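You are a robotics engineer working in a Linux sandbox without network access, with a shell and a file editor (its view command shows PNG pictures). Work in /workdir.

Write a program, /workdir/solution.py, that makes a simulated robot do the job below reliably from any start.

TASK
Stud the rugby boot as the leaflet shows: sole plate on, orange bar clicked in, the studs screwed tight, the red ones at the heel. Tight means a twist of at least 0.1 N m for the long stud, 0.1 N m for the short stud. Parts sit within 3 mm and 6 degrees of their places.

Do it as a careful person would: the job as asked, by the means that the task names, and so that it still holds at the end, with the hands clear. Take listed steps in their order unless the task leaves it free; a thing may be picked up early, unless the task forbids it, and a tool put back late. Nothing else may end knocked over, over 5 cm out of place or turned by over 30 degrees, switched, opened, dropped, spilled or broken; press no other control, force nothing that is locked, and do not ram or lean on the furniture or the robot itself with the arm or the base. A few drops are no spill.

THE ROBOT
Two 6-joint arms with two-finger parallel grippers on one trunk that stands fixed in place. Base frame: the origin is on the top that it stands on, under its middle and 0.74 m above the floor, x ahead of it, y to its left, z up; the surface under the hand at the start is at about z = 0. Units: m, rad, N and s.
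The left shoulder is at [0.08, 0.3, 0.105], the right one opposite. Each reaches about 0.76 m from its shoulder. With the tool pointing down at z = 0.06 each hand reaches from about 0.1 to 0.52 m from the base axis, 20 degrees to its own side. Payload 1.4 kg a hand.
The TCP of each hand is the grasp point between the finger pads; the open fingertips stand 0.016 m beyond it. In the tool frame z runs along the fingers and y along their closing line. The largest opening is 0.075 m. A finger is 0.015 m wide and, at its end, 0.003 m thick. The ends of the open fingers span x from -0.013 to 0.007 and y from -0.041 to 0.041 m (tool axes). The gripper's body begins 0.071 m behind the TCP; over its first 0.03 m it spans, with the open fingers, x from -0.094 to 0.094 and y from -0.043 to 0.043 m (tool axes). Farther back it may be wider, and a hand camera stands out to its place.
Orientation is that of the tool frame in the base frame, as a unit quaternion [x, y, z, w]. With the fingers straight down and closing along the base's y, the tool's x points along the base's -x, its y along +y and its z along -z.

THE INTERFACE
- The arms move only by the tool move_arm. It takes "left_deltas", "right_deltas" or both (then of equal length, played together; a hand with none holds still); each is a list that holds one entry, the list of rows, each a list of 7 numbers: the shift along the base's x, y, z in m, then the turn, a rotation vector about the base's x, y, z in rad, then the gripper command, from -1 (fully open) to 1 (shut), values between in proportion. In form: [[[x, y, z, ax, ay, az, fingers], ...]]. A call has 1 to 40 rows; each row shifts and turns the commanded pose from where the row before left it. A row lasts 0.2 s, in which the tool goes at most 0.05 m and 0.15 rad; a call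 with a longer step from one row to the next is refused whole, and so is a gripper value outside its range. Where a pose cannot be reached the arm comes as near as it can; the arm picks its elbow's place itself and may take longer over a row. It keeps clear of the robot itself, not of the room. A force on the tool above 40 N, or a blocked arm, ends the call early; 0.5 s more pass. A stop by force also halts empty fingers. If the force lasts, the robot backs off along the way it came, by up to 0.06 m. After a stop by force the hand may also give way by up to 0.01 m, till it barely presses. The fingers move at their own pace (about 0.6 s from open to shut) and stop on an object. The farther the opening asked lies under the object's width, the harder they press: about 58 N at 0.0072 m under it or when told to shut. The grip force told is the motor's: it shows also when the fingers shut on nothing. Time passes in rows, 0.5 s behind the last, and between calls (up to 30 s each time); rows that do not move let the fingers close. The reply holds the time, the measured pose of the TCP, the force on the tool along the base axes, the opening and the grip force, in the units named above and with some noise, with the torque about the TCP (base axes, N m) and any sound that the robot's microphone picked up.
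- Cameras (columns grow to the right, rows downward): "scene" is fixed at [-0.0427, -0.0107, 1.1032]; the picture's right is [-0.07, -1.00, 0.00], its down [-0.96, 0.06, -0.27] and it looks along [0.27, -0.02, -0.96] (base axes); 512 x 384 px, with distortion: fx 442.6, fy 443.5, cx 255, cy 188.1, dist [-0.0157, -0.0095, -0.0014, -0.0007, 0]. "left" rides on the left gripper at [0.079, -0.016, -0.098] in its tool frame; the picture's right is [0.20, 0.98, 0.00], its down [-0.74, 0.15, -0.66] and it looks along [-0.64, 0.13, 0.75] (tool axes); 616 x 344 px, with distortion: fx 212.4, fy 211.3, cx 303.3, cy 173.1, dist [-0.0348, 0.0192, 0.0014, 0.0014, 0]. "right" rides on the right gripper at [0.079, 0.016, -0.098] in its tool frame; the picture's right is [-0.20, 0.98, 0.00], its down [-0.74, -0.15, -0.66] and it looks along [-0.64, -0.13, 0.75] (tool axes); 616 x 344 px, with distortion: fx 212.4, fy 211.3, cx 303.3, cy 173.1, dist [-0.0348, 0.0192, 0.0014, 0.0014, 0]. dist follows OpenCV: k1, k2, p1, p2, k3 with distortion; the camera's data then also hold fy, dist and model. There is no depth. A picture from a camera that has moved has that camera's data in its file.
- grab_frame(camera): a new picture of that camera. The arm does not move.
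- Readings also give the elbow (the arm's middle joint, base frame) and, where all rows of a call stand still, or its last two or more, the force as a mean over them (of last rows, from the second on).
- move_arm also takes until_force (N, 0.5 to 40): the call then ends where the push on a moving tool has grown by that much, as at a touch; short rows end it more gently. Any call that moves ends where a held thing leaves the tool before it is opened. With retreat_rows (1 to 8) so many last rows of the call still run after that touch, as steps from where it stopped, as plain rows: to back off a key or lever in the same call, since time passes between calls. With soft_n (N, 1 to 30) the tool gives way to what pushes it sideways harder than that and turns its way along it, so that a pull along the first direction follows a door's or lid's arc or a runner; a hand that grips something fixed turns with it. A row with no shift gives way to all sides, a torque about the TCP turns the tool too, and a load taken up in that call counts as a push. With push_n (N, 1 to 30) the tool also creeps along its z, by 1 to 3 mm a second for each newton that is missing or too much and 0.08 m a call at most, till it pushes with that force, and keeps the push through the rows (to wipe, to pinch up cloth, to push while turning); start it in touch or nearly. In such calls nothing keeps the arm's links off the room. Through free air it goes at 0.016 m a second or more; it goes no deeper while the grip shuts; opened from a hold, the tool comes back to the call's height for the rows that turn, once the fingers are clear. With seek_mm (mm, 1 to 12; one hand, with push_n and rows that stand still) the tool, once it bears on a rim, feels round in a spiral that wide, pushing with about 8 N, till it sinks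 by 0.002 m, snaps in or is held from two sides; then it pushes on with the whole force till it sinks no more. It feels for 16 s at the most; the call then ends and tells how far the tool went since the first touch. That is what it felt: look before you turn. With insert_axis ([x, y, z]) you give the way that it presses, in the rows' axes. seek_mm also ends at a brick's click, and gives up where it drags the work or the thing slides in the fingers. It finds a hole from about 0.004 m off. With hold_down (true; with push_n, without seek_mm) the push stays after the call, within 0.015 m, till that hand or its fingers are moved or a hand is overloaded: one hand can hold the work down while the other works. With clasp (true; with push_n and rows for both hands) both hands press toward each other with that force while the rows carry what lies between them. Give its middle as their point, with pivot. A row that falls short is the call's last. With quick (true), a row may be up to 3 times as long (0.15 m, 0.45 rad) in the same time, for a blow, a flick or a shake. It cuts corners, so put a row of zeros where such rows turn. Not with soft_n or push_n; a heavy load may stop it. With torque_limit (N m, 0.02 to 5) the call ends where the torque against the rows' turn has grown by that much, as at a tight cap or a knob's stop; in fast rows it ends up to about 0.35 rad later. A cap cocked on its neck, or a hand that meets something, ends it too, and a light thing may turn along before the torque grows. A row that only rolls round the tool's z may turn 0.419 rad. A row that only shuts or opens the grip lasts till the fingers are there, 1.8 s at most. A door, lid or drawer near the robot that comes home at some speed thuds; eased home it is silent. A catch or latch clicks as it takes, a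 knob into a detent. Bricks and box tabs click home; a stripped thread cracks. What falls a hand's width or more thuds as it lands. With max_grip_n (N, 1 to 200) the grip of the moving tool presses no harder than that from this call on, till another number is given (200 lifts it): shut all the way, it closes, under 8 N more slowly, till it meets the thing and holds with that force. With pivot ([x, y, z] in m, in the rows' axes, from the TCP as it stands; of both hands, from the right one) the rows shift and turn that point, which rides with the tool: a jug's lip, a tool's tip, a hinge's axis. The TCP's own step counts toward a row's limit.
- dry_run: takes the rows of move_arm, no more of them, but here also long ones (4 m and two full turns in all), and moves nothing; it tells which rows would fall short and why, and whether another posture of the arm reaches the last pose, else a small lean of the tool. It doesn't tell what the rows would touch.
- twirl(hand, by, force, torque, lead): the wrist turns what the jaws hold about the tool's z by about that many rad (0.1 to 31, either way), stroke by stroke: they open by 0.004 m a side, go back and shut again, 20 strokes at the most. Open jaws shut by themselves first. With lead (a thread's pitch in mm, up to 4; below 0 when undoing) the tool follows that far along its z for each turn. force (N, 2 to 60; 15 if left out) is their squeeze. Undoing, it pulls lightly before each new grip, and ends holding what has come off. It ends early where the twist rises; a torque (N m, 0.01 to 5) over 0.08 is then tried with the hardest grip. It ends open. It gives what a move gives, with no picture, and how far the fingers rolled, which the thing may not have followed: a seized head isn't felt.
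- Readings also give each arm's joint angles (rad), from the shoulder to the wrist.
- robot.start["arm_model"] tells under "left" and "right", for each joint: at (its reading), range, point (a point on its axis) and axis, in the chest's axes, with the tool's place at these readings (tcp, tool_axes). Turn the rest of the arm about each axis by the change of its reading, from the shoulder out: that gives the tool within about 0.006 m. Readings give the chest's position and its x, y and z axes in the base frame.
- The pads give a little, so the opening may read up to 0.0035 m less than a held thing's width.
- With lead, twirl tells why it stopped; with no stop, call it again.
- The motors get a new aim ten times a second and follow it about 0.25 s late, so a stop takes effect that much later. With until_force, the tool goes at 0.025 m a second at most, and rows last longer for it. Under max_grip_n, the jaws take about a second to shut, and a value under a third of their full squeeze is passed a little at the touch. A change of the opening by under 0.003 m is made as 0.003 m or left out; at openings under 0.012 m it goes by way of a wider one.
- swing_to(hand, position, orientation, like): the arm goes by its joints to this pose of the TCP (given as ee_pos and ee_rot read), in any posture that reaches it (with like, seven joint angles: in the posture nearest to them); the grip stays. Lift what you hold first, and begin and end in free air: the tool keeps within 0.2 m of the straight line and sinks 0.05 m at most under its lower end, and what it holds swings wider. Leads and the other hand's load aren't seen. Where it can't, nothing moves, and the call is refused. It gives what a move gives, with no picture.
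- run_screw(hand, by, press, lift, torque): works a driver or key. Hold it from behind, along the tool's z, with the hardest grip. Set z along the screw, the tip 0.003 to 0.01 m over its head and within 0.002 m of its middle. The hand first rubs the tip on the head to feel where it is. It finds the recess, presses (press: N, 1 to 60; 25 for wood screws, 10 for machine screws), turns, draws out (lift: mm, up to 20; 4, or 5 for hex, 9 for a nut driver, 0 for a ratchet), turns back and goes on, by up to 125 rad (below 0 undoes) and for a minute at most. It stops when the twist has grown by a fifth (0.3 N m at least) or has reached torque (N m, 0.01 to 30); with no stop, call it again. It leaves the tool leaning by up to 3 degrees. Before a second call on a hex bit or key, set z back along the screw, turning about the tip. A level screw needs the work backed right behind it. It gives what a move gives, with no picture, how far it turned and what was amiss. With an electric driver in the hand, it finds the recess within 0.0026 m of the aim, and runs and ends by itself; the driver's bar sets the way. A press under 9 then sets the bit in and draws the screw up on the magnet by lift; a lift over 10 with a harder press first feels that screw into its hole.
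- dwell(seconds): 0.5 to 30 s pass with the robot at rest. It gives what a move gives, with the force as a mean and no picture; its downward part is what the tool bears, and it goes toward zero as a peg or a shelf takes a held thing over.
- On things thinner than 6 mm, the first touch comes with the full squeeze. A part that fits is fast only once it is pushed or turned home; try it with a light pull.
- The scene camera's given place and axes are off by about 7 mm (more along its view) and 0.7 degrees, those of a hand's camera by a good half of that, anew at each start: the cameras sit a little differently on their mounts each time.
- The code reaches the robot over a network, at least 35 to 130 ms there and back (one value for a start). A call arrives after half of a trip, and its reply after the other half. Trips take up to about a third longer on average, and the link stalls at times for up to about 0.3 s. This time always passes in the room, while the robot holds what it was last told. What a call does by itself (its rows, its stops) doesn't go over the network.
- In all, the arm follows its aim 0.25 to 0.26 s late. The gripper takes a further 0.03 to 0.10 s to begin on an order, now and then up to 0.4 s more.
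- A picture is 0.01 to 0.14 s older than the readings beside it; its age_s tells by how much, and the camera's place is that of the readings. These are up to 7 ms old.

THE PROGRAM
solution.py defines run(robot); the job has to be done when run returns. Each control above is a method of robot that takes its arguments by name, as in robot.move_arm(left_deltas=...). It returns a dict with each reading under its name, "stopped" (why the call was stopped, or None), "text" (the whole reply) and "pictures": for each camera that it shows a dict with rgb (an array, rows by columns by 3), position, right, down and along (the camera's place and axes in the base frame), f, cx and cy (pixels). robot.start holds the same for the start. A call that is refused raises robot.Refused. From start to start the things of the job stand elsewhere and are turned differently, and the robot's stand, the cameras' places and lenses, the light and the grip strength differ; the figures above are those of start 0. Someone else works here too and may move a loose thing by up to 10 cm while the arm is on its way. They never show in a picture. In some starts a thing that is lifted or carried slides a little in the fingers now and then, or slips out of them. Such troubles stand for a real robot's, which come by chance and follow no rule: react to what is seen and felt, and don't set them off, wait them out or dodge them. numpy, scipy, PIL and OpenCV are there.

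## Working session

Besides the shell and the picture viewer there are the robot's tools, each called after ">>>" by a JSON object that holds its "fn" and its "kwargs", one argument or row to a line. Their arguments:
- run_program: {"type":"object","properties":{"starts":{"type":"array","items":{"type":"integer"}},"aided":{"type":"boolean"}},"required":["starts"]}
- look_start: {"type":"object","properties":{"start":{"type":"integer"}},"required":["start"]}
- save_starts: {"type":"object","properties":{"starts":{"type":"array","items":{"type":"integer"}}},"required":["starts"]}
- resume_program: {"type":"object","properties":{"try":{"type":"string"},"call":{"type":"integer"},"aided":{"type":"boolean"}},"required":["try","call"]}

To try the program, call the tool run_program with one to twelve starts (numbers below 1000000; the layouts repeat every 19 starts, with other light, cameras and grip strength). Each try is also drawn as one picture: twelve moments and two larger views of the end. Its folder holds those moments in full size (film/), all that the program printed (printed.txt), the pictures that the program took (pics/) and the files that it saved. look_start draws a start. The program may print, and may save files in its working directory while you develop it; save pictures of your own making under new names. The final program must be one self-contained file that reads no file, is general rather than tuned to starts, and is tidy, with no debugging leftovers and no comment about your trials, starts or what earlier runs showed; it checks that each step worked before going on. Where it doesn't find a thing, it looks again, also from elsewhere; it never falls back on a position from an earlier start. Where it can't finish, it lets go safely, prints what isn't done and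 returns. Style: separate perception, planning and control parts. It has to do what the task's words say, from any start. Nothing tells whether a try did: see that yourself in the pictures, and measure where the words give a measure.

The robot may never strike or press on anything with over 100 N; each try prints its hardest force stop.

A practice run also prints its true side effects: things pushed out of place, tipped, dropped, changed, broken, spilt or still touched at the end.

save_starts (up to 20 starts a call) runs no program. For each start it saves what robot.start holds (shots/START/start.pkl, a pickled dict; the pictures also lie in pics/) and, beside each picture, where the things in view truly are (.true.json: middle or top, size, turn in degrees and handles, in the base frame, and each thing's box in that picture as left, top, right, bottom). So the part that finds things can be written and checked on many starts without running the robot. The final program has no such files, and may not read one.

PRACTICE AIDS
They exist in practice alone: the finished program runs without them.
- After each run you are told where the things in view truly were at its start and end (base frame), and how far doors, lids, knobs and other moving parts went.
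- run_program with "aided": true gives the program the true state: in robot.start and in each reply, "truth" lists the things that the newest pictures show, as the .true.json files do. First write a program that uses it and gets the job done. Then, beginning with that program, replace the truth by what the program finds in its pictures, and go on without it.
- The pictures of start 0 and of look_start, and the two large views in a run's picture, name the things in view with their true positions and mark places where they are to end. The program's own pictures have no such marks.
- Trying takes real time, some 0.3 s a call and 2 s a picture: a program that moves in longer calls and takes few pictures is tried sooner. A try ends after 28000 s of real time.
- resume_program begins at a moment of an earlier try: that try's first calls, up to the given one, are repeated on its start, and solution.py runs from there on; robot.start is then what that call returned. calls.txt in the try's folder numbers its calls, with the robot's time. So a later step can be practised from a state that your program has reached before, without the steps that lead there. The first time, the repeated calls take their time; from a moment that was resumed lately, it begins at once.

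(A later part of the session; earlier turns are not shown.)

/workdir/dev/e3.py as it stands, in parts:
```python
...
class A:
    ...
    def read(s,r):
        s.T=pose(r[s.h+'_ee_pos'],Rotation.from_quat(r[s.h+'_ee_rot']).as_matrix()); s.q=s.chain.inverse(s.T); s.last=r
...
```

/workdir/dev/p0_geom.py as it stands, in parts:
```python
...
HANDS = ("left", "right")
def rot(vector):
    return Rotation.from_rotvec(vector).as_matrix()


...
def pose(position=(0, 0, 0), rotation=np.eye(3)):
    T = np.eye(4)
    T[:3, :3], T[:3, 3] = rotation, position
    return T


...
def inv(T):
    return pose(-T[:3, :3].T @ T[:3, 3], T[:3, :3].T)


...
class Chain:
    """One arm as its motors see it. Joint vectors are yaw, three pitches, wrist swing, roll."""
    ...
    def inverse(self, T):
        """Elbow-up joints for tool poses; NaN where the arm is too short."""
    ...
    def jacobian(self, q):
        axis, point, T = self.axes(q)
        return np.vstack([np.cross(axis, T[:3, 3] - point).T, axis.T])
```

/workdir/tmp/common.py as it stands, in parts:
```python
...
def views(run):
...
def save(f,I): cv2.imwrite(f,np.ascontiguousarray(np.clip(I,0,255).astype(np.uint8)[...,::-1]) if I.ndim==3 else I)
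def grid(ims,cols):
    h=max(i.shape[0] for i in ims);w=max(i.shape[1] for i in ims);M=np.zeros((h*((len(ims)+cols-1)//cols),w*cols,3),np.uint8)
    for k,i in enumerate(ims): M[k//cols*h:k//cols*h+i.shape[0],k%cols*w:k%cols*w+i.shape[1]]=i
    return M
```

View /workdir/start0/pics/000_scene.png

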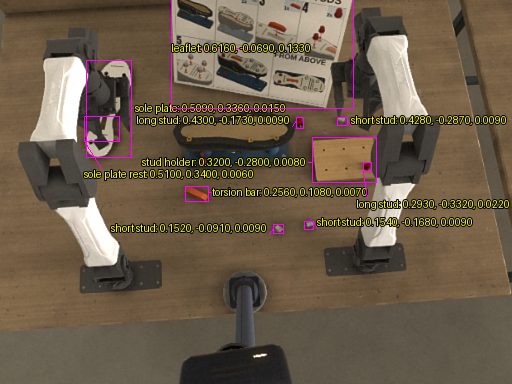

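```bash
cd /workdir; ls tmp runs runs/005_start0 | head -120; cat tmp/kinfit.py; cat tmp/learn.py; cat tmp/learn3.py
```

```text
runs:
002_start5
003_start0
004_start4
005_start0

runs/005_start0:
calls.txt
film
film.png
log.pkl
pics
printed.txt
solution.py

tmp:
a.png
an1.py
an2.py
an3.py
b.png
c.png
cam.py
common.py
crop.py
kin.py
kinfit.py
layouts.py
learn.py
learn2.py
learn3.py
mean_boot-0.004.npy
mean_boot0.npy
mean_plate0.npy
mont.py
pts.pkl
exec(open('/workdir/tmp/common.py').read())
L,V=views('005_start0'); out=pickle.load(open('/workdir/tmp/pts.pkl','rb'))
st=L[0][3]
CH={h:Chain(st['arm_model'][h],np.array(st['chest position'])) for h in HANDS}
MO={h:np.mean([inv(c.tool)@c.T for c in V if c.h==h],0) for h in HANDS}
for h in HANDS: MO[h][:3,:3]=Rotation.from_matrix(MO[h][:3,:3]).as_matrix()
cmd={h:pose(st[h+'_ee_pos'],Rotation.from_quat(st[h+'_ee_rot']).as_matrix()) for h in HANDS}; k=0
for n,tag,kw,r in L:
    if n=='move_arm':
        for h in HANDS:
            for row in kw.get(h+'_deltas',[[]])[0]: cmd[h]=pose(cmd[h][:3,3]+row[:3],rot(row[3:6])@cmd[h][:3,:3])
    if n=='grab_frame':
        c=V[k];k+=1;c.q=CH[c.h].inverse(c.T@inv(MO[c.h]));c.e=CH[c.h].inverse(cmd[c.h])-c.q
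def grav(ch,q):
    ax,pt,T=ch.axes(q); P=ch.frames(q)[0]
    ms=[(1,1.4,(P[0]+P[1])/2),(2,1.0,(P[1]+P[2])/2),(3,0.45,P[3]+0.04*ax[4]),(4,0.4,P[3]),(5,0.6,apply(T,[-0.044,0,-0.09]))]
    return np.array([sum(np.dot(np.cross(c-pt[j],-9.81*m*Z),ax[j]) for jj,m,c in ms if jj>=j) for j in range(6)])
for c in V: c.g=grav(CH[c.h],c.q)
HOLES=np.array([(-0.106,0.0212,0),(-0.106,-0.0212,0),(0.035,0.027,0),(0.035,-0.0322,0),(0.094,0.018,0),(0.094,-0.0313,0)])
HH=np.array([(x,y,0) for x in(-0.052,0,0.052) for y in(0.027,-0.027)])
O0={'boot':flat_pose(0.372,0.0,-np.pi/2,0.146),'plate':flat_pose(0.509,0.336,np.radians(-9),0.017),'holder':flat_pose(0.32,-0.28,np.radians(-90),0.015)}
def fit(terms):
    def f(x,raw=False):
        O={k:O0[k]@flat_pose(x[3*i],x[3*i+1],x[3*i+2],x[9]*(k=='boot')) for i,k in enumerate(O0)}
        R=[]
        for i,kind,ids,uv,M,rms in out:
            c=V[i];p=x[12:].reshape(2,len(terms),6)[HANDS.index(c.h)];d=dict(zip(terms,p));z=np.zeros(6)
            q=c.q+d.get('off',z)+d.get('flex',z)*c.g+d.get('play',z)*np.tanh(c.e/0.004)+d.get('gsign',z)*np.tanh(c.g/0.05)+d.get('gain',z)*c.q+d.get('s2',z)*np.sin(2*c.q)+d.get('c1',z)*np.cos(c.q)
            C=twist(d.get('base',z))@CH[c.h].forward(q)@MO[c.h]@twist(d.get('mount',z))
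            P=(HH if kind=='holder' else HOLES*(1+x[10]))[ids]
            R.append((c.projc(apply(inv(C)@O[kind],P))-uv).ravel())
        if raw: return np.concatenate(R)
        return np.concatenate(R+[x[12:]*3,x[3:5]*100,x[6:9]*1000,x[11:12]])
    r=least_squares(f,np.zeros(12+12*len(terms)),loss='soft_l1',f_scale=1,max_nfev=15,x_scale=0.01)
    print(terms,'rms px %.2f'%np.sqrt(np.mean(f(r.x,True)**2)),'obj',(r.x[:11]*1000).round(1))
    for j,t in enumerate(terms): print('   ',t.ljust(6),*[(r.x[12:].reshape(2,-1,6)[a,j]*1000).round(1) for a in(0,1)])
for t in sys.argv[1:]: fit(t.split(','))
exec(open('/workdir/tmp/common.py').read())
from scipy.ndimage import gaussian_filter1d
L,V=views('005_start0')
HOLES=np.array([(-0.106,0.0212),(-0.106,-0.0212),(0.035,0.027),(0.035,-0.0322),(0.094,0.018),(0.094,-0.0313)])
HH=np.array([(x,y) for x in(-0.052,0,0.052) for y in(0.027,-0.027)])
res=0.0005
xs=np.arange(-0.18,0.18,res);ys=np.arange(-0.09,0.09,res)
def chan(c,kind):
    f=c.rgb.astype(np.float32)
    if kind=='boot': return (f[...,0]+f[...,1])/2-1.5*f[...,2]
    return -f.mean(2)
def tmpl(kind):
    r=np.hypot(*np.meshgrid(np.arange(-16,17)*res,np.arange(-16,17)*res))
    t={'boot':(r<0.0057)&(r>0.003),'plate':r<0.006,'holder':r<0.003}[kind]
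    return cv2.GaussianBlur(t.astype(np.float32),(0,0),1)
def finger(c):
    m=np.zeros(c.rgb.shape[:2],np.uint8)
    pts=np.array([(296,140),(250,235),(222,290),(170,300),(165,344),(425,344),(420,262),(365,262),(345,205)]) if c.h=='right' else np.array([(306,140),(245,245),(243,262),(190,262),(190,344),(430,344),(425,285),(375,280),(365,235)])
    cv2.fillPoly(m,[pts],1); return 1-cv2.dilate(m,np.ones((9,9),np.uint8)).astype(np.float32)
out=[];dbg=[]
for i,c in enumerate(V):
    kind='boot' if c.tag=='boot' else 'plate' if c.h=='left' else 'holder'
    O={'boot':flat_pose(0.372,0.0,-np.pi/2,0.146),'plate':flat_pose(0.509,0.336,np.radians(-9),0.017),'holder':flat_pose(0.32,-0.28,np.radians(-90),0.015)}[kind]
    P=HH if kind=='holder' else HOLES
    M=inv(c.T)@O; I=chan(c,kind); t=tmpl(kind); fm=finger(c)
    def resp(M):
        R=c.ortho(M,xs,ys,I); ok=cv2.erode((c.ortho(M,xs,ys,fm)>0.9).astype(np.uint8),np.ones((27,27),np.uint8))
        S=cv2.matchTemplate(R,t,cv2.TM_CCOEFF_NORMED); S=cv2.copyMakeBorder(S,16,16,16,16,0)*ok; return S
    S=resp(M); Sd=cv2.dilate(np.maximum(S,0)**3,np.ones((11,11),np.uint8)); best=(-1,)
    for yaw in np.arange(-0.1,0.11,0.02):
      for sc in (0.9,0.95,1,1.05,1.1):
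        Q=sc*P@rot(yaw*Z)[:2,:2].T; u=((Q[:,0]-xs[0])/res).astype(int);v=((Q[:,1]-ys[0])/res).astype(int)
        A=sum(Sd[b-60:b+61,a-60:a+61] for a,b in zip(u,v)); k=np.unravel_index(A.argmax(),A.shape)
        if A.max()>best[0]: best=(A.max(),Q+np.array([k[1]-60,k[0]-60])*res)
    Q=best[1]
    for it in range(3):
        uv=[];ids=[]
        for j,qq in enumerate(Q):
            a=int(round((qq[0]-xs[0])/res));b=int(round((qq[1]-ys[0])/res));w=9 if it==0 else 5
            W=S[b-w:b+w+1,a-w:a+w+1];k=np.unravel_index(W.argmax(),W.shape);b+=k[0]-w;a+=k[1]-w
            if W.max()<(0.5 if kind=='boot' else 0.6) or (kind=='holder' and j==5) or S[b-1:b+2,a-1:a+2].min()<=0: continue
            da=(S[b,a-1]-S[b,a+1])/(2*(S[b,a-1]+S[b,a+1]-2*S[b,a]));db=(S[b-1,a]-S[b+1,a])/(2*(S[b-1,a]+S[b+1,a]-2*S[b,a]))
            uv.append(c.projc(apply(M,[xs[a]+da*res,ys[b]+db*res,0])));ids.append(j)
        if len(ids)<4: break
        P3=np.c_[P,np.zeros(6)]; uv=np.array(uv);M0=M
        r=least_squares(lambda x:np.r_[(c.projc(apply(M0@twist(x),P3[ids]))-uv).ravel(),x[3:]*0.5],np.zeros(6)); M=M0@twist(r.x); S=resp(M); Q=P
    else:
        rms=np.sqrt(np.mean(r.fun[:-3]**2)); out.append((i,kind,ids,uv,M,rms)); print(i,kind,ids,'%.2f'%rms,end=' | ')
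pickle.dump(out,open('/workdir/tmp/pts.pkl','wb'))
# geometry check
for kind,P in(('boot',HOLES),('plate',HOLES),('holder',HH)):
    o=[x for x in out if x[1]==kind and x[5]<0.6 and len(x[2])>4]
    def f(x):
        Q=np.c_[P+x[:12].reshape(6,2),np.zeros(6)]
        return np.concatenate([(V[i].projc(apply(M@twist(x[12+6*k:18+6*k]),Q[ids]))-uv).ravel() for k,(i,_,ids,uv,M,_) in enumerate(o)]+[x[:12]*30])
    r=least_squares(f,np.zeros(12+6*len(o)));print('\n',kind,len(o),np.sqrt(np.mean(r.fun**2)),((P+r.x[:12].reshape(6,2))*1000).round(2).tolist())
exec(open('/workdir/tmp/common.py').read())
L,V=views('005_start0'); out=pickle.load(open('/workdir/tmp/pts.pkl','rb'))
res=0.0002;xs=np.arange(-0.16,0.16,res);ys=np.arange(0.06,-0.06,-res)
ims=[]
for kind,z in(('boot',0),('boot',-0.004),('plate',0)):
    A=[]
    for i,k,ids,uv,M,rms in out:
        if k==kind and len(ids)==6 and rms<0.2: A.append(V[i].ortho(M,xs,ys,z=z).astype(np.float32)); A[-1]*=100/np.median(A[-1][250:350,400:1200])
    print(len(A)); I=np.median(A,0); ims.append(I*(1.0 if kind=='boot' else 1.8)); np.save(f'/workdir/tmp/mean_{kind}{z}.npy',I)
save('/workdir/tmp/a.png',np.vstack(ims))
```

```bash
cd /workdir; cat > tmp/v1.py <<'E'
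exec(open('/workdir/tmp/common.py').read())
L,V=views('005_start0')
print(len(V),[ (i,v.h,v.tag) for i,v in enumerate(V)][::11])
save('tmp/a.png',grid([V[i].rgb for i in (3,12,25,36,47,58,70,80)],2))
a=np.load('tmp/mean_plate0.npy');b=np.load('tmp/mean_boot0.npy');print(a.shape,a.max())
save('tmp/b.png',np.vstack([a,b]))
E
python tmp/v1.py
```

```text
88 [(0, 'left', 'boot'), (11, 'left', 'boot'), (22, 'left', 'other'), (33, 'left', 'other'), (44, 'right', 'boot'), (55, 'right', 'boot'), (66, 'right', 'other'), (77, 'right', 'other')]
(600, 1600, 3) 149.62405
```

View /workdir/tmp/a.png

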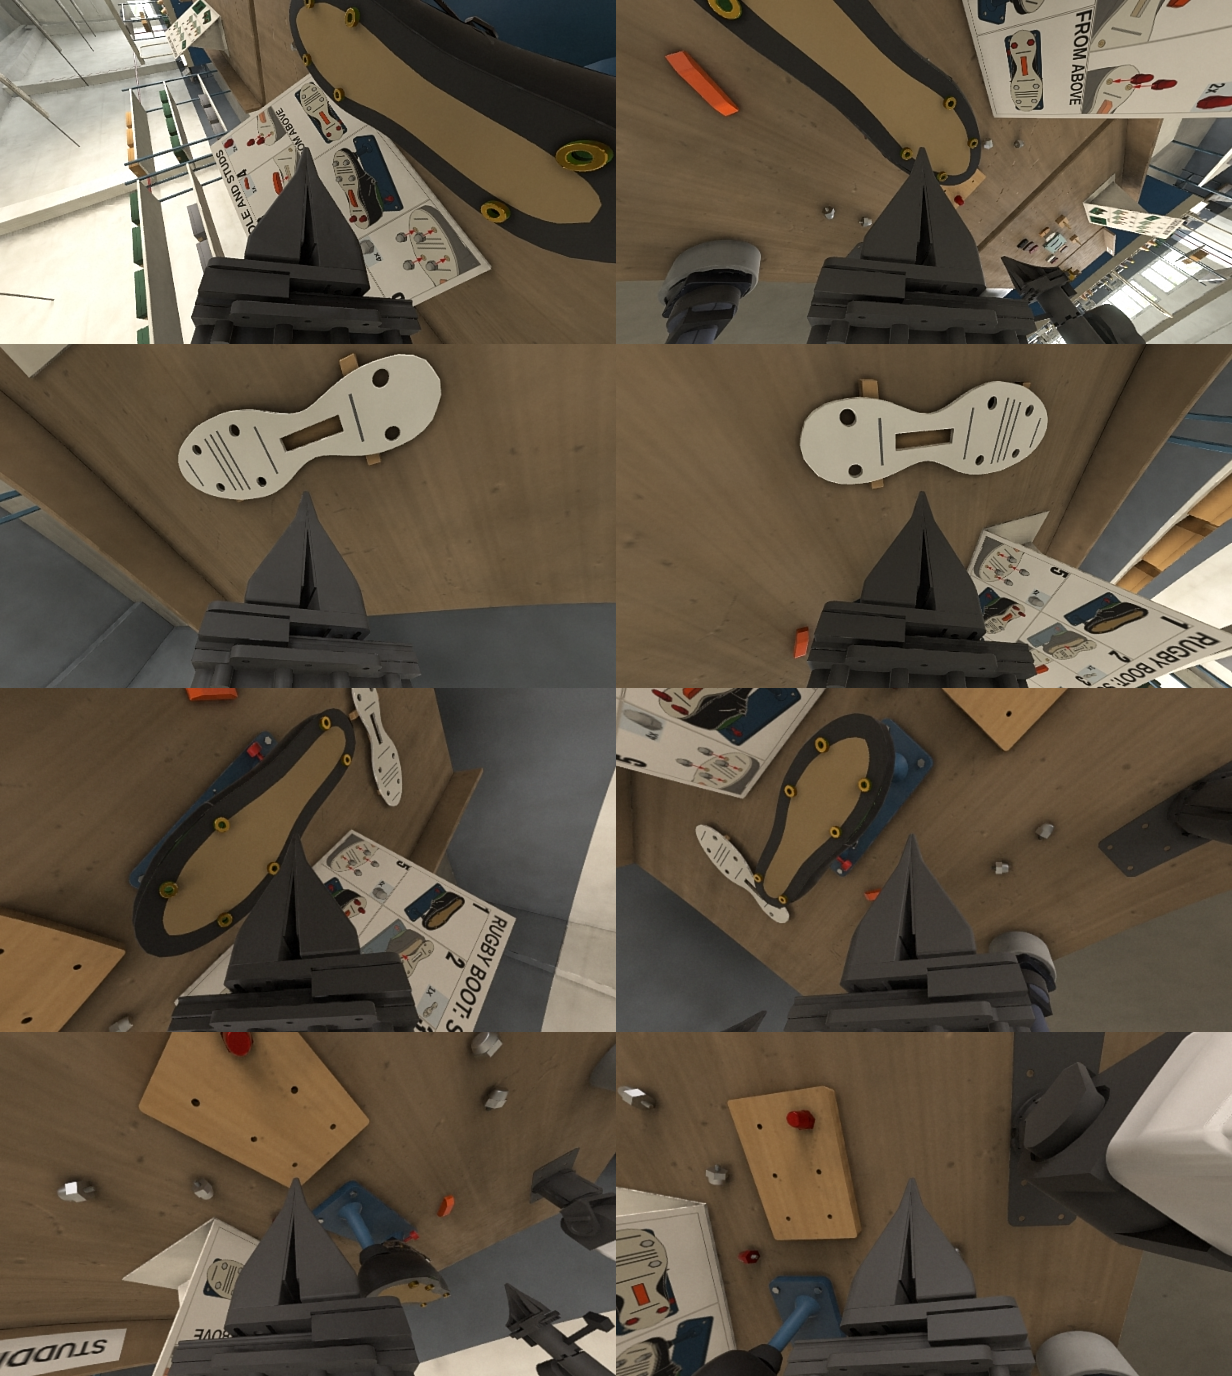

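View /workdir/tmp/b.png

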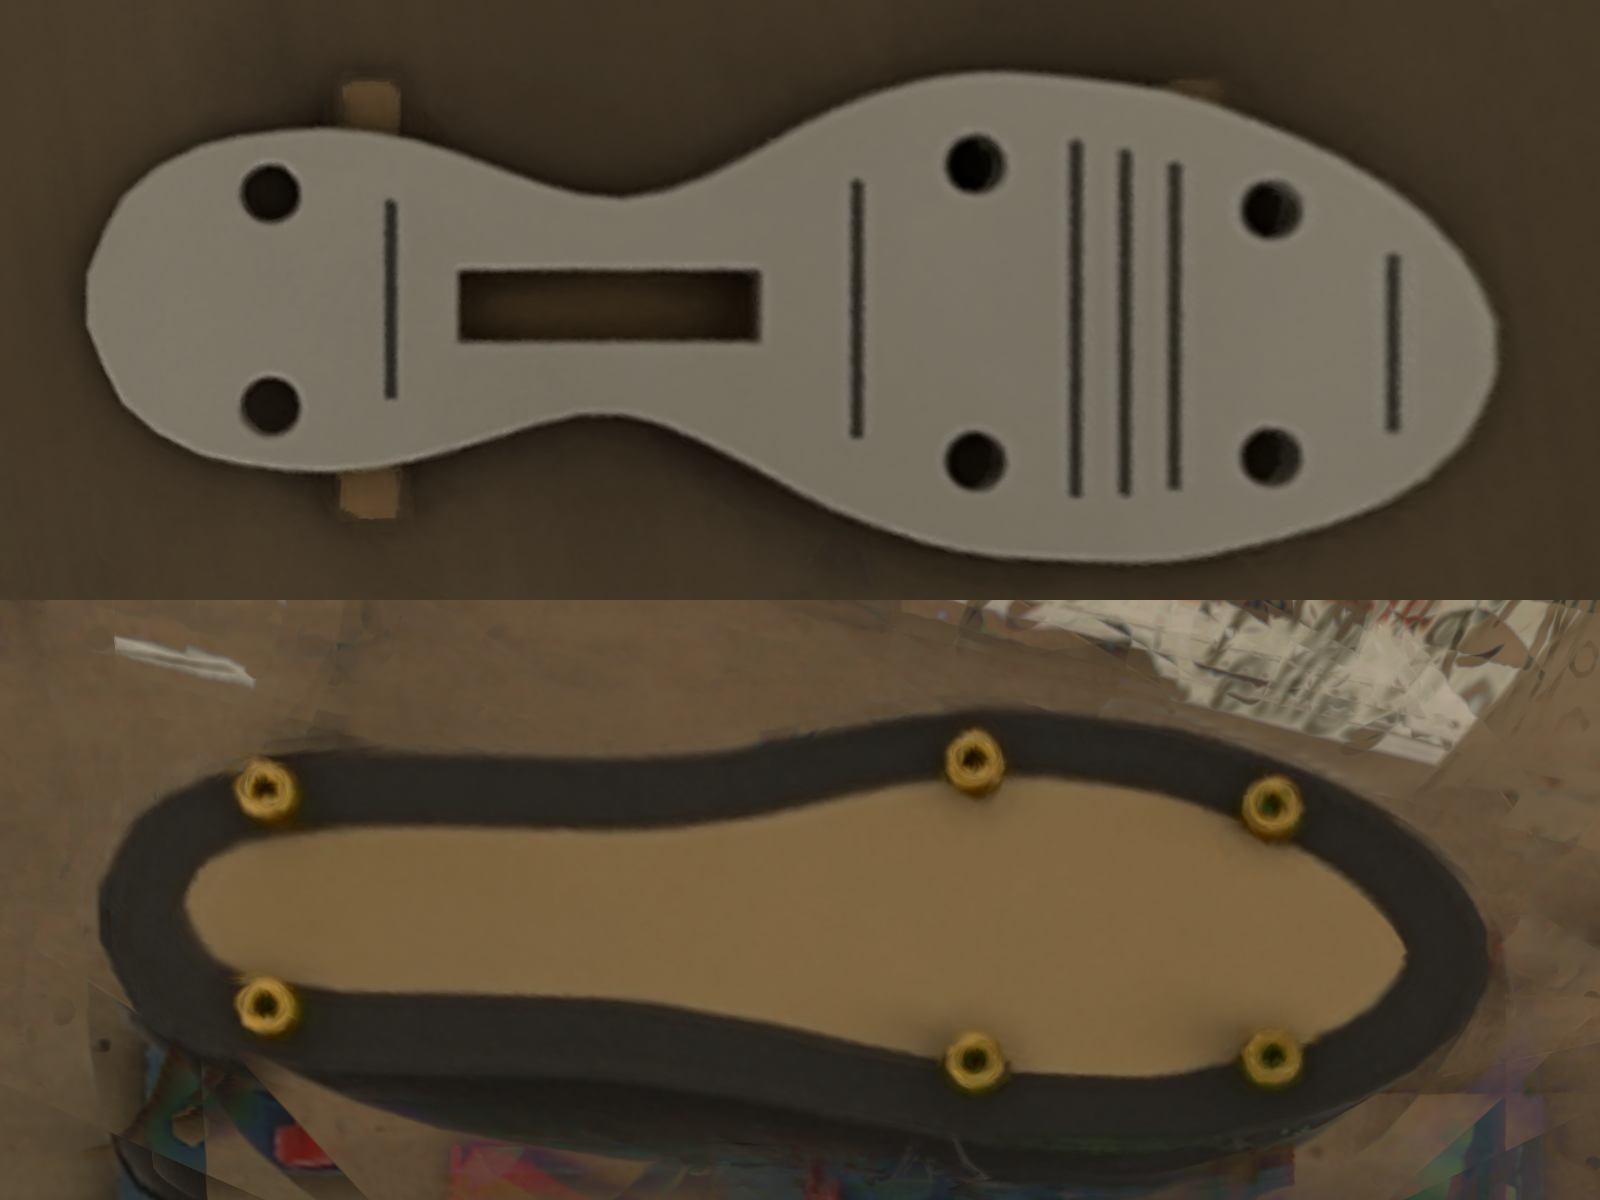

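```bash
cd /workdir; cat > tmp/v2.py <<'E'
exec(open('/workdir/tmp/common.py').read())
for run in ('005_start0','004_start4'):
  L=pickle.load(open(f'/workdir/runs/{run}/log.pkl','rb'))
  if len(L[0])!=4: print([type(x) for x in L[0]]); continue
  st=L[0][3]
  CH={h:Chain(st['arm_model'][h],np.array(st['chest position'])) for h in HANDS}
  P=lambda r,h:pose(r[h+'_ee_pos'],Rotation.from_quat(r[h+'_ee_rot']).as_matrix())
  cmd={h:P(st,h) for h in HANDS}; D={h:[] for h in HANDS}; prev={h:CH[h].inverse(cmd[h]) for h in HANDS}
  for n,tag,kw,r in L:
    if n=='move_arm':
        for h in HANDS:
            rows=kw.get(h+'_deltas',[[]])[0]
            for row in rows: cmd[h]=pose(cmd[h][:3,3]+row[:3],rot(row[3:6])@cmd[h][:3,:3])
            if rows:
                q=CH[h].inverse(P(r,h)); e=CH[h].inverse(cmd[h])-q
                tau=CH[h].jacobian(q).T@np.r_[r[h+'_wrist_force'],r[h+'_wrist_torque']]
                D[h].append(np.r_[e,tau,q-prev[h]]); prev[h]=q
  for h in HANDS:
    d=np.array(D[h])
    if not len(d): continue
    print(run,h,len(d))
    for j in range(6):
        A=np.c_[d[:,6+j],np.ones(len(d))]; c=np.linalg.lstsq(A,d[:,j],rcond=None)[0]
        big=abs(d[:,12+j])>0.1; s=np.sign(d[big,12+j])
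        print(' J',j+1,'e=%.4f*tau+%.4f'%tuple(c),'res %.1f mrad'%(1000*np.std(d[:,j]-A@c)),'e sd %.1f'%(1000*d[:,j].std()),' + %.1f±%.1f  - %.1f±%.1f'%tuple(1000*x for x in(np.median(d[big,j][s>0]),d[big,j][s>0].std(),np.median(d[big,j][s<0]),d[big,j][s<0].std())))
print(L[5][3]['text'])
E
python tmp/v2.py; python tmp/kinfit.py off,mount,flex,play off,mount,flex,play,base
```

```text
005_start0 left 46
 J 1 e=-0.0022*tau+-0.0013 res 5.1 mrad e sd 5.5  + 4.6±2.4  - -4.3±1.7
 J 2 e=0.0080*tau+-0.0056 res 16.0 mrad e sd 17.6  + 16.3±3.8  - -15.9±5.5
 J 3 e=-0.0055*tau+0.0014 res 7.2 mrad e sd 14.1  + 14.7±4.5  - -11.1±7.2
 J 4 e=0.0010*tau+-0.0039 res 13.6 mrad e sd 13.7  + 10.0±5.5  - -18.5±5.1
 J 5 e=-0.0098*tau+0.0012 res 16.0 mrad e sd 16.2  + 17.9±4.2  - -15.6±4.6
 J 6 e=-0.0058*tau+-0.0006 res 15.2 mrad e sd 15.3  + 17.4±4.5  - -13.4±4.8
005_start0 right 46
 J 1 e=-0.0020*tau+-0.0021 res 5.5 mrad e sd 5.7  + 3.9±4.8  - -5.6±3.6
 J 2 e=0.0099*tau+-0.0020 res 12.3 mrad e sd 13.7  + 14.1±3.4  - -12.0±3.9
 J 3 e=-0.0076*tau+-0.0015 res 6.8 mrad e sd 14.5  + 11.2±5.2  - -18.0±5.9
 J 4 e=0.0027*tau+-0.0032 res 12.6 mrad e sd 13.0  + 12.2±5.3  - -16.3±4.9
 J 5 e=0.0033*tau+-0.0003 res 15.4 mrad e sd 15.4  + 18.0±3.8  - -14.7±4.1
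 J 6 e=-0.0101*tau+0.0046 res 12.9 mrad e sd 13.1  + 14.5±5.2  - -10.9±3.2
004_start4 right 139
 J 1 e=-0.0070*tau+-0.0009 res 13.0 mrad e sd 13.1  + nan±nan  - 7.0±28.6
 J 2 e=0.0028*tau+-0.0069 res 12.4 mrad e sd 12.5  + 33.6±0.0  - -48.5±36.2
 J 3 e=-0.0065*tau+-0.0047 res 11.0 mrad e sd 12.9  + 48.3±24.4  - -41.3±0.0
 J 4 e=-0.0008*tau+-0.0054 res 7.1 mrad e sd 7.1  + 11.5±0.0  - -28.5±0.0
 J 5 e=-0.0097*tau+0.0043 res 5.2 mrad e sd 5.3  + nan±nan  - nan±nan
 J 6 e=-0.1540*tau+0.0153 res 101.4 mrad e sd 101.8  + 350.7±347.6  - 506.6±0.0
clock: 5.9
left_ee_pos: [0.3973, 0.2942, 0.1142]
left_ee_rot: [-0.003, 1.0, -0.006, -0.007]
left_wrist_force: [-0.7, 0.7, 0.5]
left_wrist_torque: [-0.02, 0.05, 0.0]
left_opening: 0.0749
left_grasp_force: 0.0
left_joint angles: [0.009, 0.44, 0.0, 1.332, 1.384, 1.559, 0.014]
left_elbow: [0.1919, 0.299, 0.344]
right_ee_pos: [0.3057, -0.4397, 0.1698]
right_ee_rot: [0.227, 0.963, -0.035, 0.139]
right_wrist_force: [4.1, -0.7, 3.0]
right_wrist_torque: [0.03, 0.1, -0.01]
right_opening: 0.0749
right_grasp_force: 0.0
right_joint angles: [-0.515, -0.044, 0.0, 1.679, 1.22, 1.562, -0.051]
right_elbow: [0.0671, -0.3039, 0.3691]
right joints allow a turn about the tool's z of: [2.269, -2.094]
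chest position: [0.0001, -0.0001, 0.1051]
chest axes: [[1.0, 0.0, 0.0], [0.0, 1.0, 0.0], [0.0, 0.0, 1.0]]
['off', 'mount', 'flex', 'play'] rms px 0.57 obj [  0.8 -10.1   0.1  -9.3   1.8  -2.1  -1.9  -8.7   0.   -2.6   7.2]
    off    [ 16.2  -7.4   4.4  36.  -37.3   8.5] [-8.6 -8.2  1.6 30.6 25.5  0. ]
    mount  [-1.7  0.5 -5.1  2.5  7.4 -4.5] [4.3 0.3 2.2 8.6 1.7 0.8]
    flex   [-0.   0.8 -0.   4.7  3.4  1.2] [ 0.   0.5  0.6  8.3 18.4  0.2]
    play   [-4.2 -1.2 -0.1 -0.6 -1.5 -3.2] [-3.7 -0.1 -0.1 -0.7 -0.7 -1.5]
['off', 'mount', 'flex', 'play', 'base'] rms px 0.41 obj [ 2.  -2.5 -2.6  2.5  2.8 -6.5  0.  -0.   0.  -4.2 10. ]
    off    [  6.5  10.7  -0.   31.4 -39.    9.7] [-5.2  0.7 -5.1 31.  25.8 -0.9]
    mount  [-1.6 -1.  -4.2  0.5  8.3 -5.3] [ 4.2 -0.4  2.3  6.2  1.3  1.7]
    flex   [ 0.   0.6  0.6  6.9 14.8  1.2] [ 0.   0.6  1.5  7.8 20.5 -0.6]
    play   [-4.2 -0.6  0.1 -0.8 -1.5 -2.9] [-3.7  0.   0.  -0.8 -0.9 -1.4]
    base   [ 11.9   2.4  -2.5  -1.2 -21.5   3.1] [ 10.1  -2.   -4.1   1.8 -17.4  -2.4]
numpy/_core/fromnumeric.py:3860: RuntimeWarning: Mean of empty slice.
  return _methods._mean(a, axis=axis, dtype=dtype,
numpy/_core/_methods.py:144: RuntimeWarning: invalid value encountered in scalar divide
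  ret = ret.dtype.type(ret / rcount)
numpy/_core/_methods.py:222: RuntimeWarning: Degrees of freedom <= 0 for slice
  ret = _var(a, axis=axis, dtype=dtype, out=out, ddof=ddof,
numpy/_core/_methods.py:180: RuntimeWarning: invalid value encountered in divide
  arrmean = um.true_divide(arrmean, div, out=arrmean,
numpy/_core/_methods.py:214: RuntimeWarning: invalid value encountered in scalar divide
  ret = ret.dtype.type(ret / rcount)
```

```bash
cd /workdir; cat > tmp/v3.py <<'E'
exec(open('/workdir/tmp/common.py').read())
run='005_start0'
L=pickle.load(open(f'/workdir/runs/{run}/log.pkl','rb'))
st=L[0][3]
CH={h:Chain(st['arm_model'][h],np.array(st['chest position'])) for h in HANDS}
P=lambda r,h:pose(r[h+'_ee_pos'],Rotation.from_quat(r[h+'_ee_rot']).as_matrix())
cmd={h:P(st,h) for h in HANDS}; D={h:[] for h in HANDS}; prev={h:CH[h].inverse(cmd[h]) for h in HANDS}
for n,tag,kw,r in L:
    if n=='move_arm':
        for h in HANDS:
            rows=kw.get(h+'_deltas',[[]])[0]
            for row in rows: cmd[h]=pose(cmd[h][:3,3]+row[:3],rot(row[3:6])@cmd[h][:3,:3])
            if rows:
                q=CH[h].inverse(P(r,h)); e=CH[h].inverse(cmd[h])-q
                D[h].append((q,e,q-prev[h],np.r_[r[h+'_wrist_force'],r[h+'_wrist_torque']],CH[h].jacobian(q))); prev[h]=q
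for h in HANDS:
  for src in ('e','sign'):
    for name,G in (('full',lambda J:np.linalg.inv(J.T)),('split',lambda J:np.vstack([np.linalg.pinv(J[:3].T),np.linalg.pinv(J[3:].T)])),*[(f'damp{w},{l}',(lambda J,w=w,l=l:(lambda W:W@np.linalg.solve(W@J@J.T@W+l*l*np.eye(6),W@J))(np.diag([1,1,1,w,w,w])))) for w in (1,0.3,0.1,0.03) for l in (0.01,0.05,0.1)]):
        A=np.array([G(J)*(e if src=='e' else np.tanh(e/0.004)) for q,e,d,w,J in D[h]]); W=np.array([w for q,e,d,w,J in D[h]])
        o=[]
        for sl in (slice(0,3),slice(3,6)):
            a=A[:,sl].reshape(-1,6);b=W[:,sl].ravel();k=np.linalg.lstsq(a,b,rcond=None)[0]; o+=['sd %.2f res %.2f'%(b.std(),(b-a@k).std()),k.round(2)]
        print(h,src,name,*o)
E
python tmp/v3.py
```

```text
left e full sd 4.57 res 1.71 [-37.95 -47.91 -47.59   2.12  -5.39  -2.66] sd 0.09 res 0.05 [ 2.09  1.23 -0.29 -1.53 -4.52 -3.15]
left e split sd 4.57 res 2.87 [ -56.99  -25.61 -186.06  -36.25   22.84   -6.66] sd 0.09 res 0.05 [  3.51   3.56   1.3  -12.95  -5.48  -6.5 ]
left e damp1,0.01 sd 4.57 res 1.71 [-38.13 -48.28 -48.19   2.3   -5.26  -2.75] sd 0.09 res 0.05 [ 2.1   1.24 -0.28 -1.55 -4.52 -3.16]
left e damp1,0.05 sd 4.57 res 1.77 [-41.84 -55.1  -60.92   4.5   -3.38  -4.8 ] sd 0.09 res 0.05 [ 2.39  1.52 -0.26 -1.91 -4.54 -3.49]
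left e damp1,0.1 sd 4.57 res 2.00 [-50.36 -66.75 -93.52   4.46  -0.72  -9.86] sd 0.09 res 0.05 [ 2.88  1.99 -0.17 -2.79 -4.64 -4.19]
left e damp0.3,0.01 sd 4.57 res 1.71 [-38.14 -48.52 -48.54   2.31  -5.17  -2.96] sd 0.09 res 0.05 [ 2.1   1.25 -0.28 -1.58 -4.52 -3.19]
left e damp0.3,0.05 sd 4.57 res 1.81 [-42.02 -57.42 -67.95   3.09  -2.27  -8.97] sd 0.09 res 0.05 [ 2.38  1.6  -0.26 -2.46 -4.7  -3.95]
left e damp0.3,0.1 sd 4.57 res 2.14 [ -50.73  -66.09 -113.84   -3.33   -2.19  -18.84] sd 0.09 res 0.04 [ 2.7   2.05 -0.06 -4.72 -5.32 -5.38]
left e damp0.1,0.01 sd 4.57 res 1.72 [-38.3  -50.31 -51.52   2.29  -4.43  -4.71] sd 0.09 res 0.05 [ 2.11  1.31 -0.28 -1.79 -4.57 -3.39]
left e damp0.1,0.05 sd 4.57 res 2.18 [ -46.26  -57.14 -107.78  -13.87  -11.41  -23.77] sd 0.09 res 0.04 [ 2.1   1.99 -0.17 -6.74 -6.22 -6.33]
left e damp0.1,0.1 sd 4.57 res 2.54 [ -63.36  -50.88 -175.7   -34.89  -22.82  -40.89] sd 0.09 res 0.04 [  3.48   2.95   0.61 -18.63 -11.58 -11.45]
left e damp0.03,0.01 sd 4.57 res 1.92 [-41.45 -56.96 -77.09  -3.09  -3.01 -16.49] sd 0.09 res 0.04 [ 2.09  1.65 -0.27 -3.94 -5.23 -4.93]
left e damp0.03,0.05 sd 4.57 res 2.72 [ -60.39  -37.24 -177.03  -36.6     3.    -46.37] sd 0.09 res 0.03 [  4.08   5.88  -0.22 -43.71 -24.   -21.41]
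left e damp0.03,0.1 sd 4.57 res 2.75 [ -67.87  -36.45 -211.31  -40.87   11.01  -40.94] sd 0.09 res 0.03 [  31.12   21.78   -7.11 -141.66  -81.81  -67.47]
left sign full sd 4.57 res 1.22 [-0.25 -0.86 -0.71 -0.1  -0.12 -0.06] sd 0.09 res 0.05 [ 0.01  0.01 -0.01 -0.03 -0.07 -0.05]
left sign split sd 4.57 res 2.50 [-0.33 -0.51 -3.06 -0.47  0.54 -0.54] sd 0.09 res 0.04 [ 0.03  0.05  0.04 -0.21 -0.09 -0.11]
left sign damp1,0.01 sd 4.57 res 1.21 [-0.25 -0.86 -0.73 -0.09 -0.12 -0.06] sd 0.09 res 0.05 [ 0.01  0.01 -0.01 -0.03 -0.07 -0.05]
left sign damp1,0.05 sd 4.57 res 1.16 [-0.28 -0.98 -0.96 -0.03 -0.09 -0.08] sd 0.09 res 0.05 [ 0.02  0.01 -0.01 -0.04 -0.07 -0.06]
left sign damp1,0.1 sd 4.57 res 1.42 [-0.36 -1.19 -1.54  0.03 -0.05 -0.13] sd 0.09 res 0.04 [ 0.02  0.02 -0.   -0.05 -0.07 -0.07]
left sign damp0.3,0.01 sd 4.57 res 1.21 [-0.25 -0.87 -0.73 -0.09 -0.12 -0.06] sd 0.09 res 0.05 [ 0.01  0.01 -0.01 -0.03 -0.07 -0.05]
left sign damp0.3,0.05 sd 4.57 res 1.23 [-0.3  -1.02 -1.08 -0.02 -0.07 -0.11] sd 0.09 res 0.05 [ 0.01  0.01 -0.01 -0.05 -0.07 -0.07]
left sign damp0.3,0.1 sd 4.57 res 1.62 [-0.38 -1.18 -1.86 -0.01  0.02 -0.2 ] sd 0.09 res 0.04 [ 0.02  0.01 -0.   -0.08 -0.09 -0.09]
left sign damp0.1,0.01 sd 4.57 res 1.19 [-0.26 -0.89 -0.79 -0.08 -0.11 -0.07] sd 0.09 res 0.05 [ 0.01  0.01 -0.01 -0.03 -0.07 -0.06]
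left sign damp0.1,0.05 sd 4.57 res 1.70 [-0.37 -1.01 -1.74 -0.1   0.1  -0.22] sd 0.09 res 0.04 [ 0.01  0.01 -0.01 -0.11 -0.1  -0.1 ]
left sign damp0.1,0.1 sd 4.57 res 2.13 [-0.44 -0.89 -2.84 -0.37  0.24 -0.31] sd 0.09 res 0.03 [ 0.03  0.   -0.01 -0.29 -0.19 -0.18]
left sign damp0.03,0.01 sd 4.57 res 1.39 [-0.31 -1.   -1.23 -0.04  0.   -0.16] sd 0.09 res 0.04 [ 0.01  0.01 -0.01 -0.07 -0.08 -0.08]
left sign damp0.03,0.05 sd 4.57 res 2.32 [-0.38 -0.66 -2.86 -0.44  0.39 -0.39] sd 0.09 res 0.03 [ 0.03  0.02 -0.05 -0.69 -0.4  -0.34]
left sign damp0.03,0.1 sd 4.57 res 2.36 [-0.41 -0.65 -3.43 -0.51  0.38 -0.5 ] sd 0.09 res 0.03 [ 0.23  0.02 -0.26 -2.23 -1.35 -1.06]
right e full sd 3.51 res 1.70 [-29.28 -43.1  -30.18   5.24 -14.88   1.46] sd 0.08 res 0.05 [ 0.91 -0.03  0.46 -2.97 -5.35 -2.5 ]
right e split sd 3.51 res 2.22 [ -36.21  -24.63 -131.9    12.64   -5.95  -36.96] sd 0.08 res 0.04 [ -1.01  -0.53  -3.47 -15.92  -6.27  -6.97]
right e damp1,0.01 sd 3.51 res 1.67 [-29.46 -43.79 -31.18   4.62 -14.94   1.51] sd 0.08 res 0.04 [ 0.91 -0.03  0.45 -3.   -5.36 -2.51]
right e damp1,0.05 sd 3.51 res 1.37 [-33.58 -54.15 -46.77  -2.85 -16.44   1.73] sd 0.08 res 0.04 [ 0.78 -0.06  0.36 -3.52 -5.44 -2.9 ]
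right e damp1,0.1 sd 3.51 res 1.51 [-44.47 -67.63 -71.34  -8.89 -20.4    0.16] sd 0.08 res 0.04 [ 0.11 -0.17  0.54 -4.56 -5.63 -3.82]
right e damp0.3,0.01 sd 3.51 res 1.65 [-29.48 -44.15 -31.72   4.22 -14.99   1.51] sd 0.08 res 0.04 [ 0.9  -0.02  0.44 -3.03 -5.37 -2.52]
right e damp0.3,0.05 sd 3.51 res 1.38 [-33.88 -57.12 -52.44  -5.06 -16.76   0.93] sd 0.08 res 0.04 [ 0.66 -0.01  0.37 -4.15 -5.7  -3.15]
right e damp0.3,0.1 sd 3.51 res 1.64 [-45.12 -69.43 -83.08 -11.52 -19.25  -2.85] sd 0.08 res 0.04 [-0.59 -0.04  0.89 -6.68 -6.58 -4.61]
right e damp0.1,0.01 sd 3.51 res 1.54 [-29.67 -46.95 -35.94   1.34 -15.3    1.45] sd 0.08 res 0.04 [ 0.88  0.    0.38 -3.31 -5.46 -2.62]
right e damp0.1,0.05 sd 3.51 res 1.69 [-34.52 -60.81 -77.9   -8.98 -12.96  -5.16] sd 0.08 res 0.04 [-0.35  0.16  0.98 -8.8  -7.85 -4.91]
right e damp0.1,0.1 sd 3.51 res 2.00 [ -43.21  -53.72 -122.34   -2.19   -3.93  -16.76] sd 0.08 res 0.03 [ -3.62   0.07   3.86 -21.84 -14.18  -9.72]
right e damp0.03,0.01 sd 3.51 res 1.46 [-30.6  -58.02 -58.21  -7.24 -15.09  -1.16] sd 0.08 res 0.04 [ 0.52  0.14  0.42 -5.74 -6.5  -3.56]
right e damp0.03,0.05 sd 3.51 res 2.12 [ -35.91  -35.77 -123.88    6.82   -4.79  -27.14] sd 0.08 res 0.04 [ -6.56  -0.87   6.08 -48.98 -27.87 -17.78]
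right e damp0.03,0.1 sd 3.51 res 2.15 [ -44.69  -34.06 -147.36   11.05   -3.33  -37.51] sd 0.08 res 0.04 [ -16.46   -5.86   18.86 -157.38  -87.48  -55.6 ]
right sign full sd 3.51 res 1.31 [-0.25 -0.68 -0.57 -0.05 -0.22 -0.01] sd 0.08 res 0.04 [ 0.01 -0.    0.01 -0.05 -0.08 -0.04]
right sign split sd 3.51 res 2.20 [-0.31 -0.32 -2.09  0.15 -0.05 -0.22] sd 0.08 res 0.04 [ 0.01 -0.   -0.06 -0.23 -0.1  -0.09]
right sign damp1,0.01 sd 3.51 res 1.29 [-0.25 -0.69 -0.58 -0.05 -0.22 -0.01] sd 0.08 res 0.04 [ 0.01 -0.    0.01 -0.05 -0.08 -0.04]
right sign damp1,0.05 sd 3.51 res 1.25 [-0.28 -0.78 -0.77 -0.11 -0.24 -0.03] sd 0.08 res 0.04 [ 0.01 -0.    0.01 -0.05 -0.08 -0.04]
right sign damp1,0.1 sd 3.51 res 1.49 [-0.35 -0.92 -1.11 -0.16 -0.29 -0.07] sd 0.08 res 0.04 [ 0.01 -0.    0.01 -0.07 -0.09 -0.05]
right sign damp0.3,0.01 sd 3.51 res 1.28 [-0.25 -0.69 -0.59 -0.06 -0.22 -0.01] sd 0.08 res 0.04 [ 0.01 -0.    0.01 -0.05 -0.08 -0.04]
right sign damp0.3,0.05 sd 3.51 res 1.32 [-0.28 -0.81 -0.84 -0.13 -0.25 -0.04] sd 0.08 res 0.04 [ 0.01 -0.    0.01 -0.06 -0.09 -0.05]
right sign damp0.3,0.1 sd 3.51 res 1.63 [-0.36 -0.94 -1.28 -0.19 -0.28 -0.1 ] sd 0.08 res 0.04 [ 0.01 -0.    0.01 -0.1  -0.1  -0.07]
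right sign damp0.1,0.01 sd 3.51 res 1.24 [-0.25 -0.72 -0.64 -0.08 -0.23 -0.02] sd 0.08 res 0.04 [ 0.01 -0.    0.   -0.05 -0.08 -0.04]
right sign damp0.1,0.05 sd 3.51 res 1.70 [-0.29 -0.82 -1.21 -0.14 -0.19 -0.1 ] sd 0.08 res 0.04 [ 0.01  0.    0.01 -0.13 -0.12 -0.07]
right sign damp0.1,0.1 sd 3.51 res 1.98 [-0.34 -0.74 -1.9  -0.05  0.02 -0.23] sd 0.08 res 0.03 [ 0.   -0.    0.04 -0.31 -0.23 -0.14]
right sign damp0.03,0.01 sd 3.51 res 1.45 [-0.27 -0.8  -0.92 -0.13 -0.24 -0.05] sd 0.08 res 0.04 [ 0.01 -0.    0.01 -0.09 -0.1  -0.05]
right sign damp0.03,0.05 sd 3.51 res 2.10 [-0.3  -0.48 -1.95  0.07 -0.03 -0.3 ] sd 0.08 res 0.03 [-0.   -0.02  0.06 -0.65 -0.46 -0.25]
right sign damp0.03,0.1 sd 3.51 res 2.12 [-0.35 -0.47 -2.32  0.13  0.01 -0.32] sd 0.08 res 0.04 [ 0.03 -0.11  0.12 -1.96 -1.44 -0.78]
```

```bash
cd /workdir; python - <<'E'
import json,glob
for f in sorted(glob.glob('shots/0/pics/*scene.true.json')):
    d=json.load(open(f))
    for t in (d if isinstance(d,list) else d.get('things',d)): print(t)
E
cat tmp/layouts.py; cat runs/005_start0/printed.txt; head -20 runs/005_start0/calls.txt
```

```text
{'name': 'sole plate', 'centre': [0.509, 0.336, 0.015], 'size': [0.284, 0.099, 0.005], 'yaw': -9.0, 'tilt': 0, 'foot_top_z': [0.012, 0.017], 'box': [86, 60, 131, 157]}
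{'name': 'torsion bar', 'centre': [0.256, 0.108, 0.007], 'size': [0.06, 0.014, 0.014], 'yaw': 61.0, 'tilt': 0, 'foot_top_z': [0.0, 0.014], 'box': [185, 186, 208, 201]}
{'name': 'long stud', 'centre': [0.43, -0.173, 0.009], 'size': [0.017, 0.02, 0.028], 'yaw': 2.0, 'tilt': 100, 'foot_top_z': [-0.002, 0.019], 'box': [296, 117, 303, 128]}
{'name': 'long stud', 'centre': [0.293, -0.332, 0.022], 'size': [0.017, 0.02, 0.028], 'yaw': -90.0, 'tilt': 0, 'foot_top_z': [0.008, 0.036], 'box': [363, 162, 371, 171]}
{'name': 'short stud', 'centre': [0.152, -0.091, 0.009], 'size': [0.017, 0.02, 0.024], 'yaw': -133.0, 'tilt': 90, 'foot_top_z': [0.0, 0.017], 'box': [273, 224, 283, 233]}
{'name': 'short stud', 'centre': [0.154, -0.168, 0.009], 'size': [0.017, 0.02, 0.024], 'yaw': -71.0, 'tilt': 90, 'foot_top_z': [0.0, 0.017], 'box': [304, 221, 313, 229]}
{'name': 'short stud', 'centre': [0.428, -0.287, 0.009], 'size': [0.017, 0.02, 0.024], 'yaw': 61.0, 'tilt': 90, 'foot_top_z': [0.0, 0.017], 'box': [337, 117, 347, 125]}
{'name': 'short stud', 'centre': [0.482, -0.372, 0.009], 'size': [0.017, 0.02, 0.024], 'yaw': -43.0, 'tilt': 90, 'foot_top_z': [0.0, 0.017]}
{'name': 'stud holder', 'centre': [0.32, -0.28, 0.008], 'size': [0.159, 0.109, 0.015], 'yaw': -90.0, 'tilt': 0, 'foot_top_z': [0.0, 0.015], 'box': [312, 137, 376, 182]}
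{'name': 'sole plate rest', 'centre': [0.51, 0.34, 0.006], 'size': [0.182, 0.09, 0.012], 'yaw': -9.0, 'tilt': 0, 'foot_top_z': [0.0, 0.012], 'box': [84, 116, 119, 141]}
{'name': 'leaflet', 'centre': [0.616, -0.069, 0.133], 'size': [0.42, 0.193, 0.265], 'yaw': -104.0, 'tilt': 0, 'foot_top_z': [0.0, 0.265], 'box': [171, -12, 353, 108]}
import json,pickle,cv2,numpy as np
M=[]
for s in range(19):
    things=[]
    for c in ('scene','left','right'):
        t=json.load(open(f'shots/{s}/pics/000_{c}.true.json'))
        for x in t['things']:
            x.pop('box',None)
            if x not in things: things.append(x)
    d=pickle.load(open(f'shots/{s}/start.pkl','rb'))
    if s>=11:
        print('START',s,d['left_ee_pos'],d['right_ee_pos'])
        print('  ',[(x['name'][:7],x['centre'],x['yaw'],x['tilt']) for x in things])
    I=np.full((400,480,3),255,np.uint8)
    P=lambda p:(int(240-p[1]*380),int(380-p[0]*380))
    for sh in (0.3,-0.3):
        cv2.circle(I,P((0.06,sh)),8,(0,0,0),-1)
        for r in (0.3,0.5): cv2.circle(I,P((0.06,sh)),int(r*380),(220,220,220),1)
    for x in things:
        c=np.array(x['centre'][:2]);a=np.radians(x['yaw']);u=np.array([np.cos(a),np.sin(a)]);v=np.array([-u[1],u[0]])
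        pts=[P(c+i*u*x['size'][0]/2+j*v*x['size'][1]/2) for i,j in((1,1),(1,-1),(-1,-1),(-1,1))]
        col={'long stud':(0,0,255),'short stud':(120,120,120),'torsion bar':(0,140,255),'sole plate':(0,160,0)}.get(x['name'],(100,50,0))
        cv2.polylines(I,[np.array(pts)],True,col,2 if x['tilt']==0 and 'stud' in x['name'] and 'holder' not in x['name'] else 1)
        if x['name']=='sole plate': cv2.arrowedLine(I,P(c),P(c+u*0.1),col)
    cv2.putText(I,str(s),(5,20),0,0.7,(0,0,0),2); cv2.rectangle(I,(0,0),(479,399),(0,0,0))
    M.append(I)
M.append(M[0]*0)
cv2.imwrite('tmp/a.png',np.vstack([np.hstack(M[i*4:i*4+4]) for i in range(5)]))
left 22
left 22
right 22
right 22
real 215.73918461799622
1 4.0 s move_arm
2 8.2 s move_arm
3 12.6 s move_arm
4 12.7 s grab_frame
5 14.5 s move_arm
6 14.5 s grab_frame
7 16.9 s move_arm
8 16.9 s grab_frame
9 19.3 s move_arm
10 19.4 s grab_frame
11 21.3 s move_arm
12 21.4 s grab_frame
13 23.6 s move_arm
14 23.6 s grab_frame
15 25.2 s move_arm
16 25.2 s grab_frame
17 27.0 s move_arm
18 27.1 s grab_frame
19 30.2 s move_arm
20 30.3 s grab_frame
```

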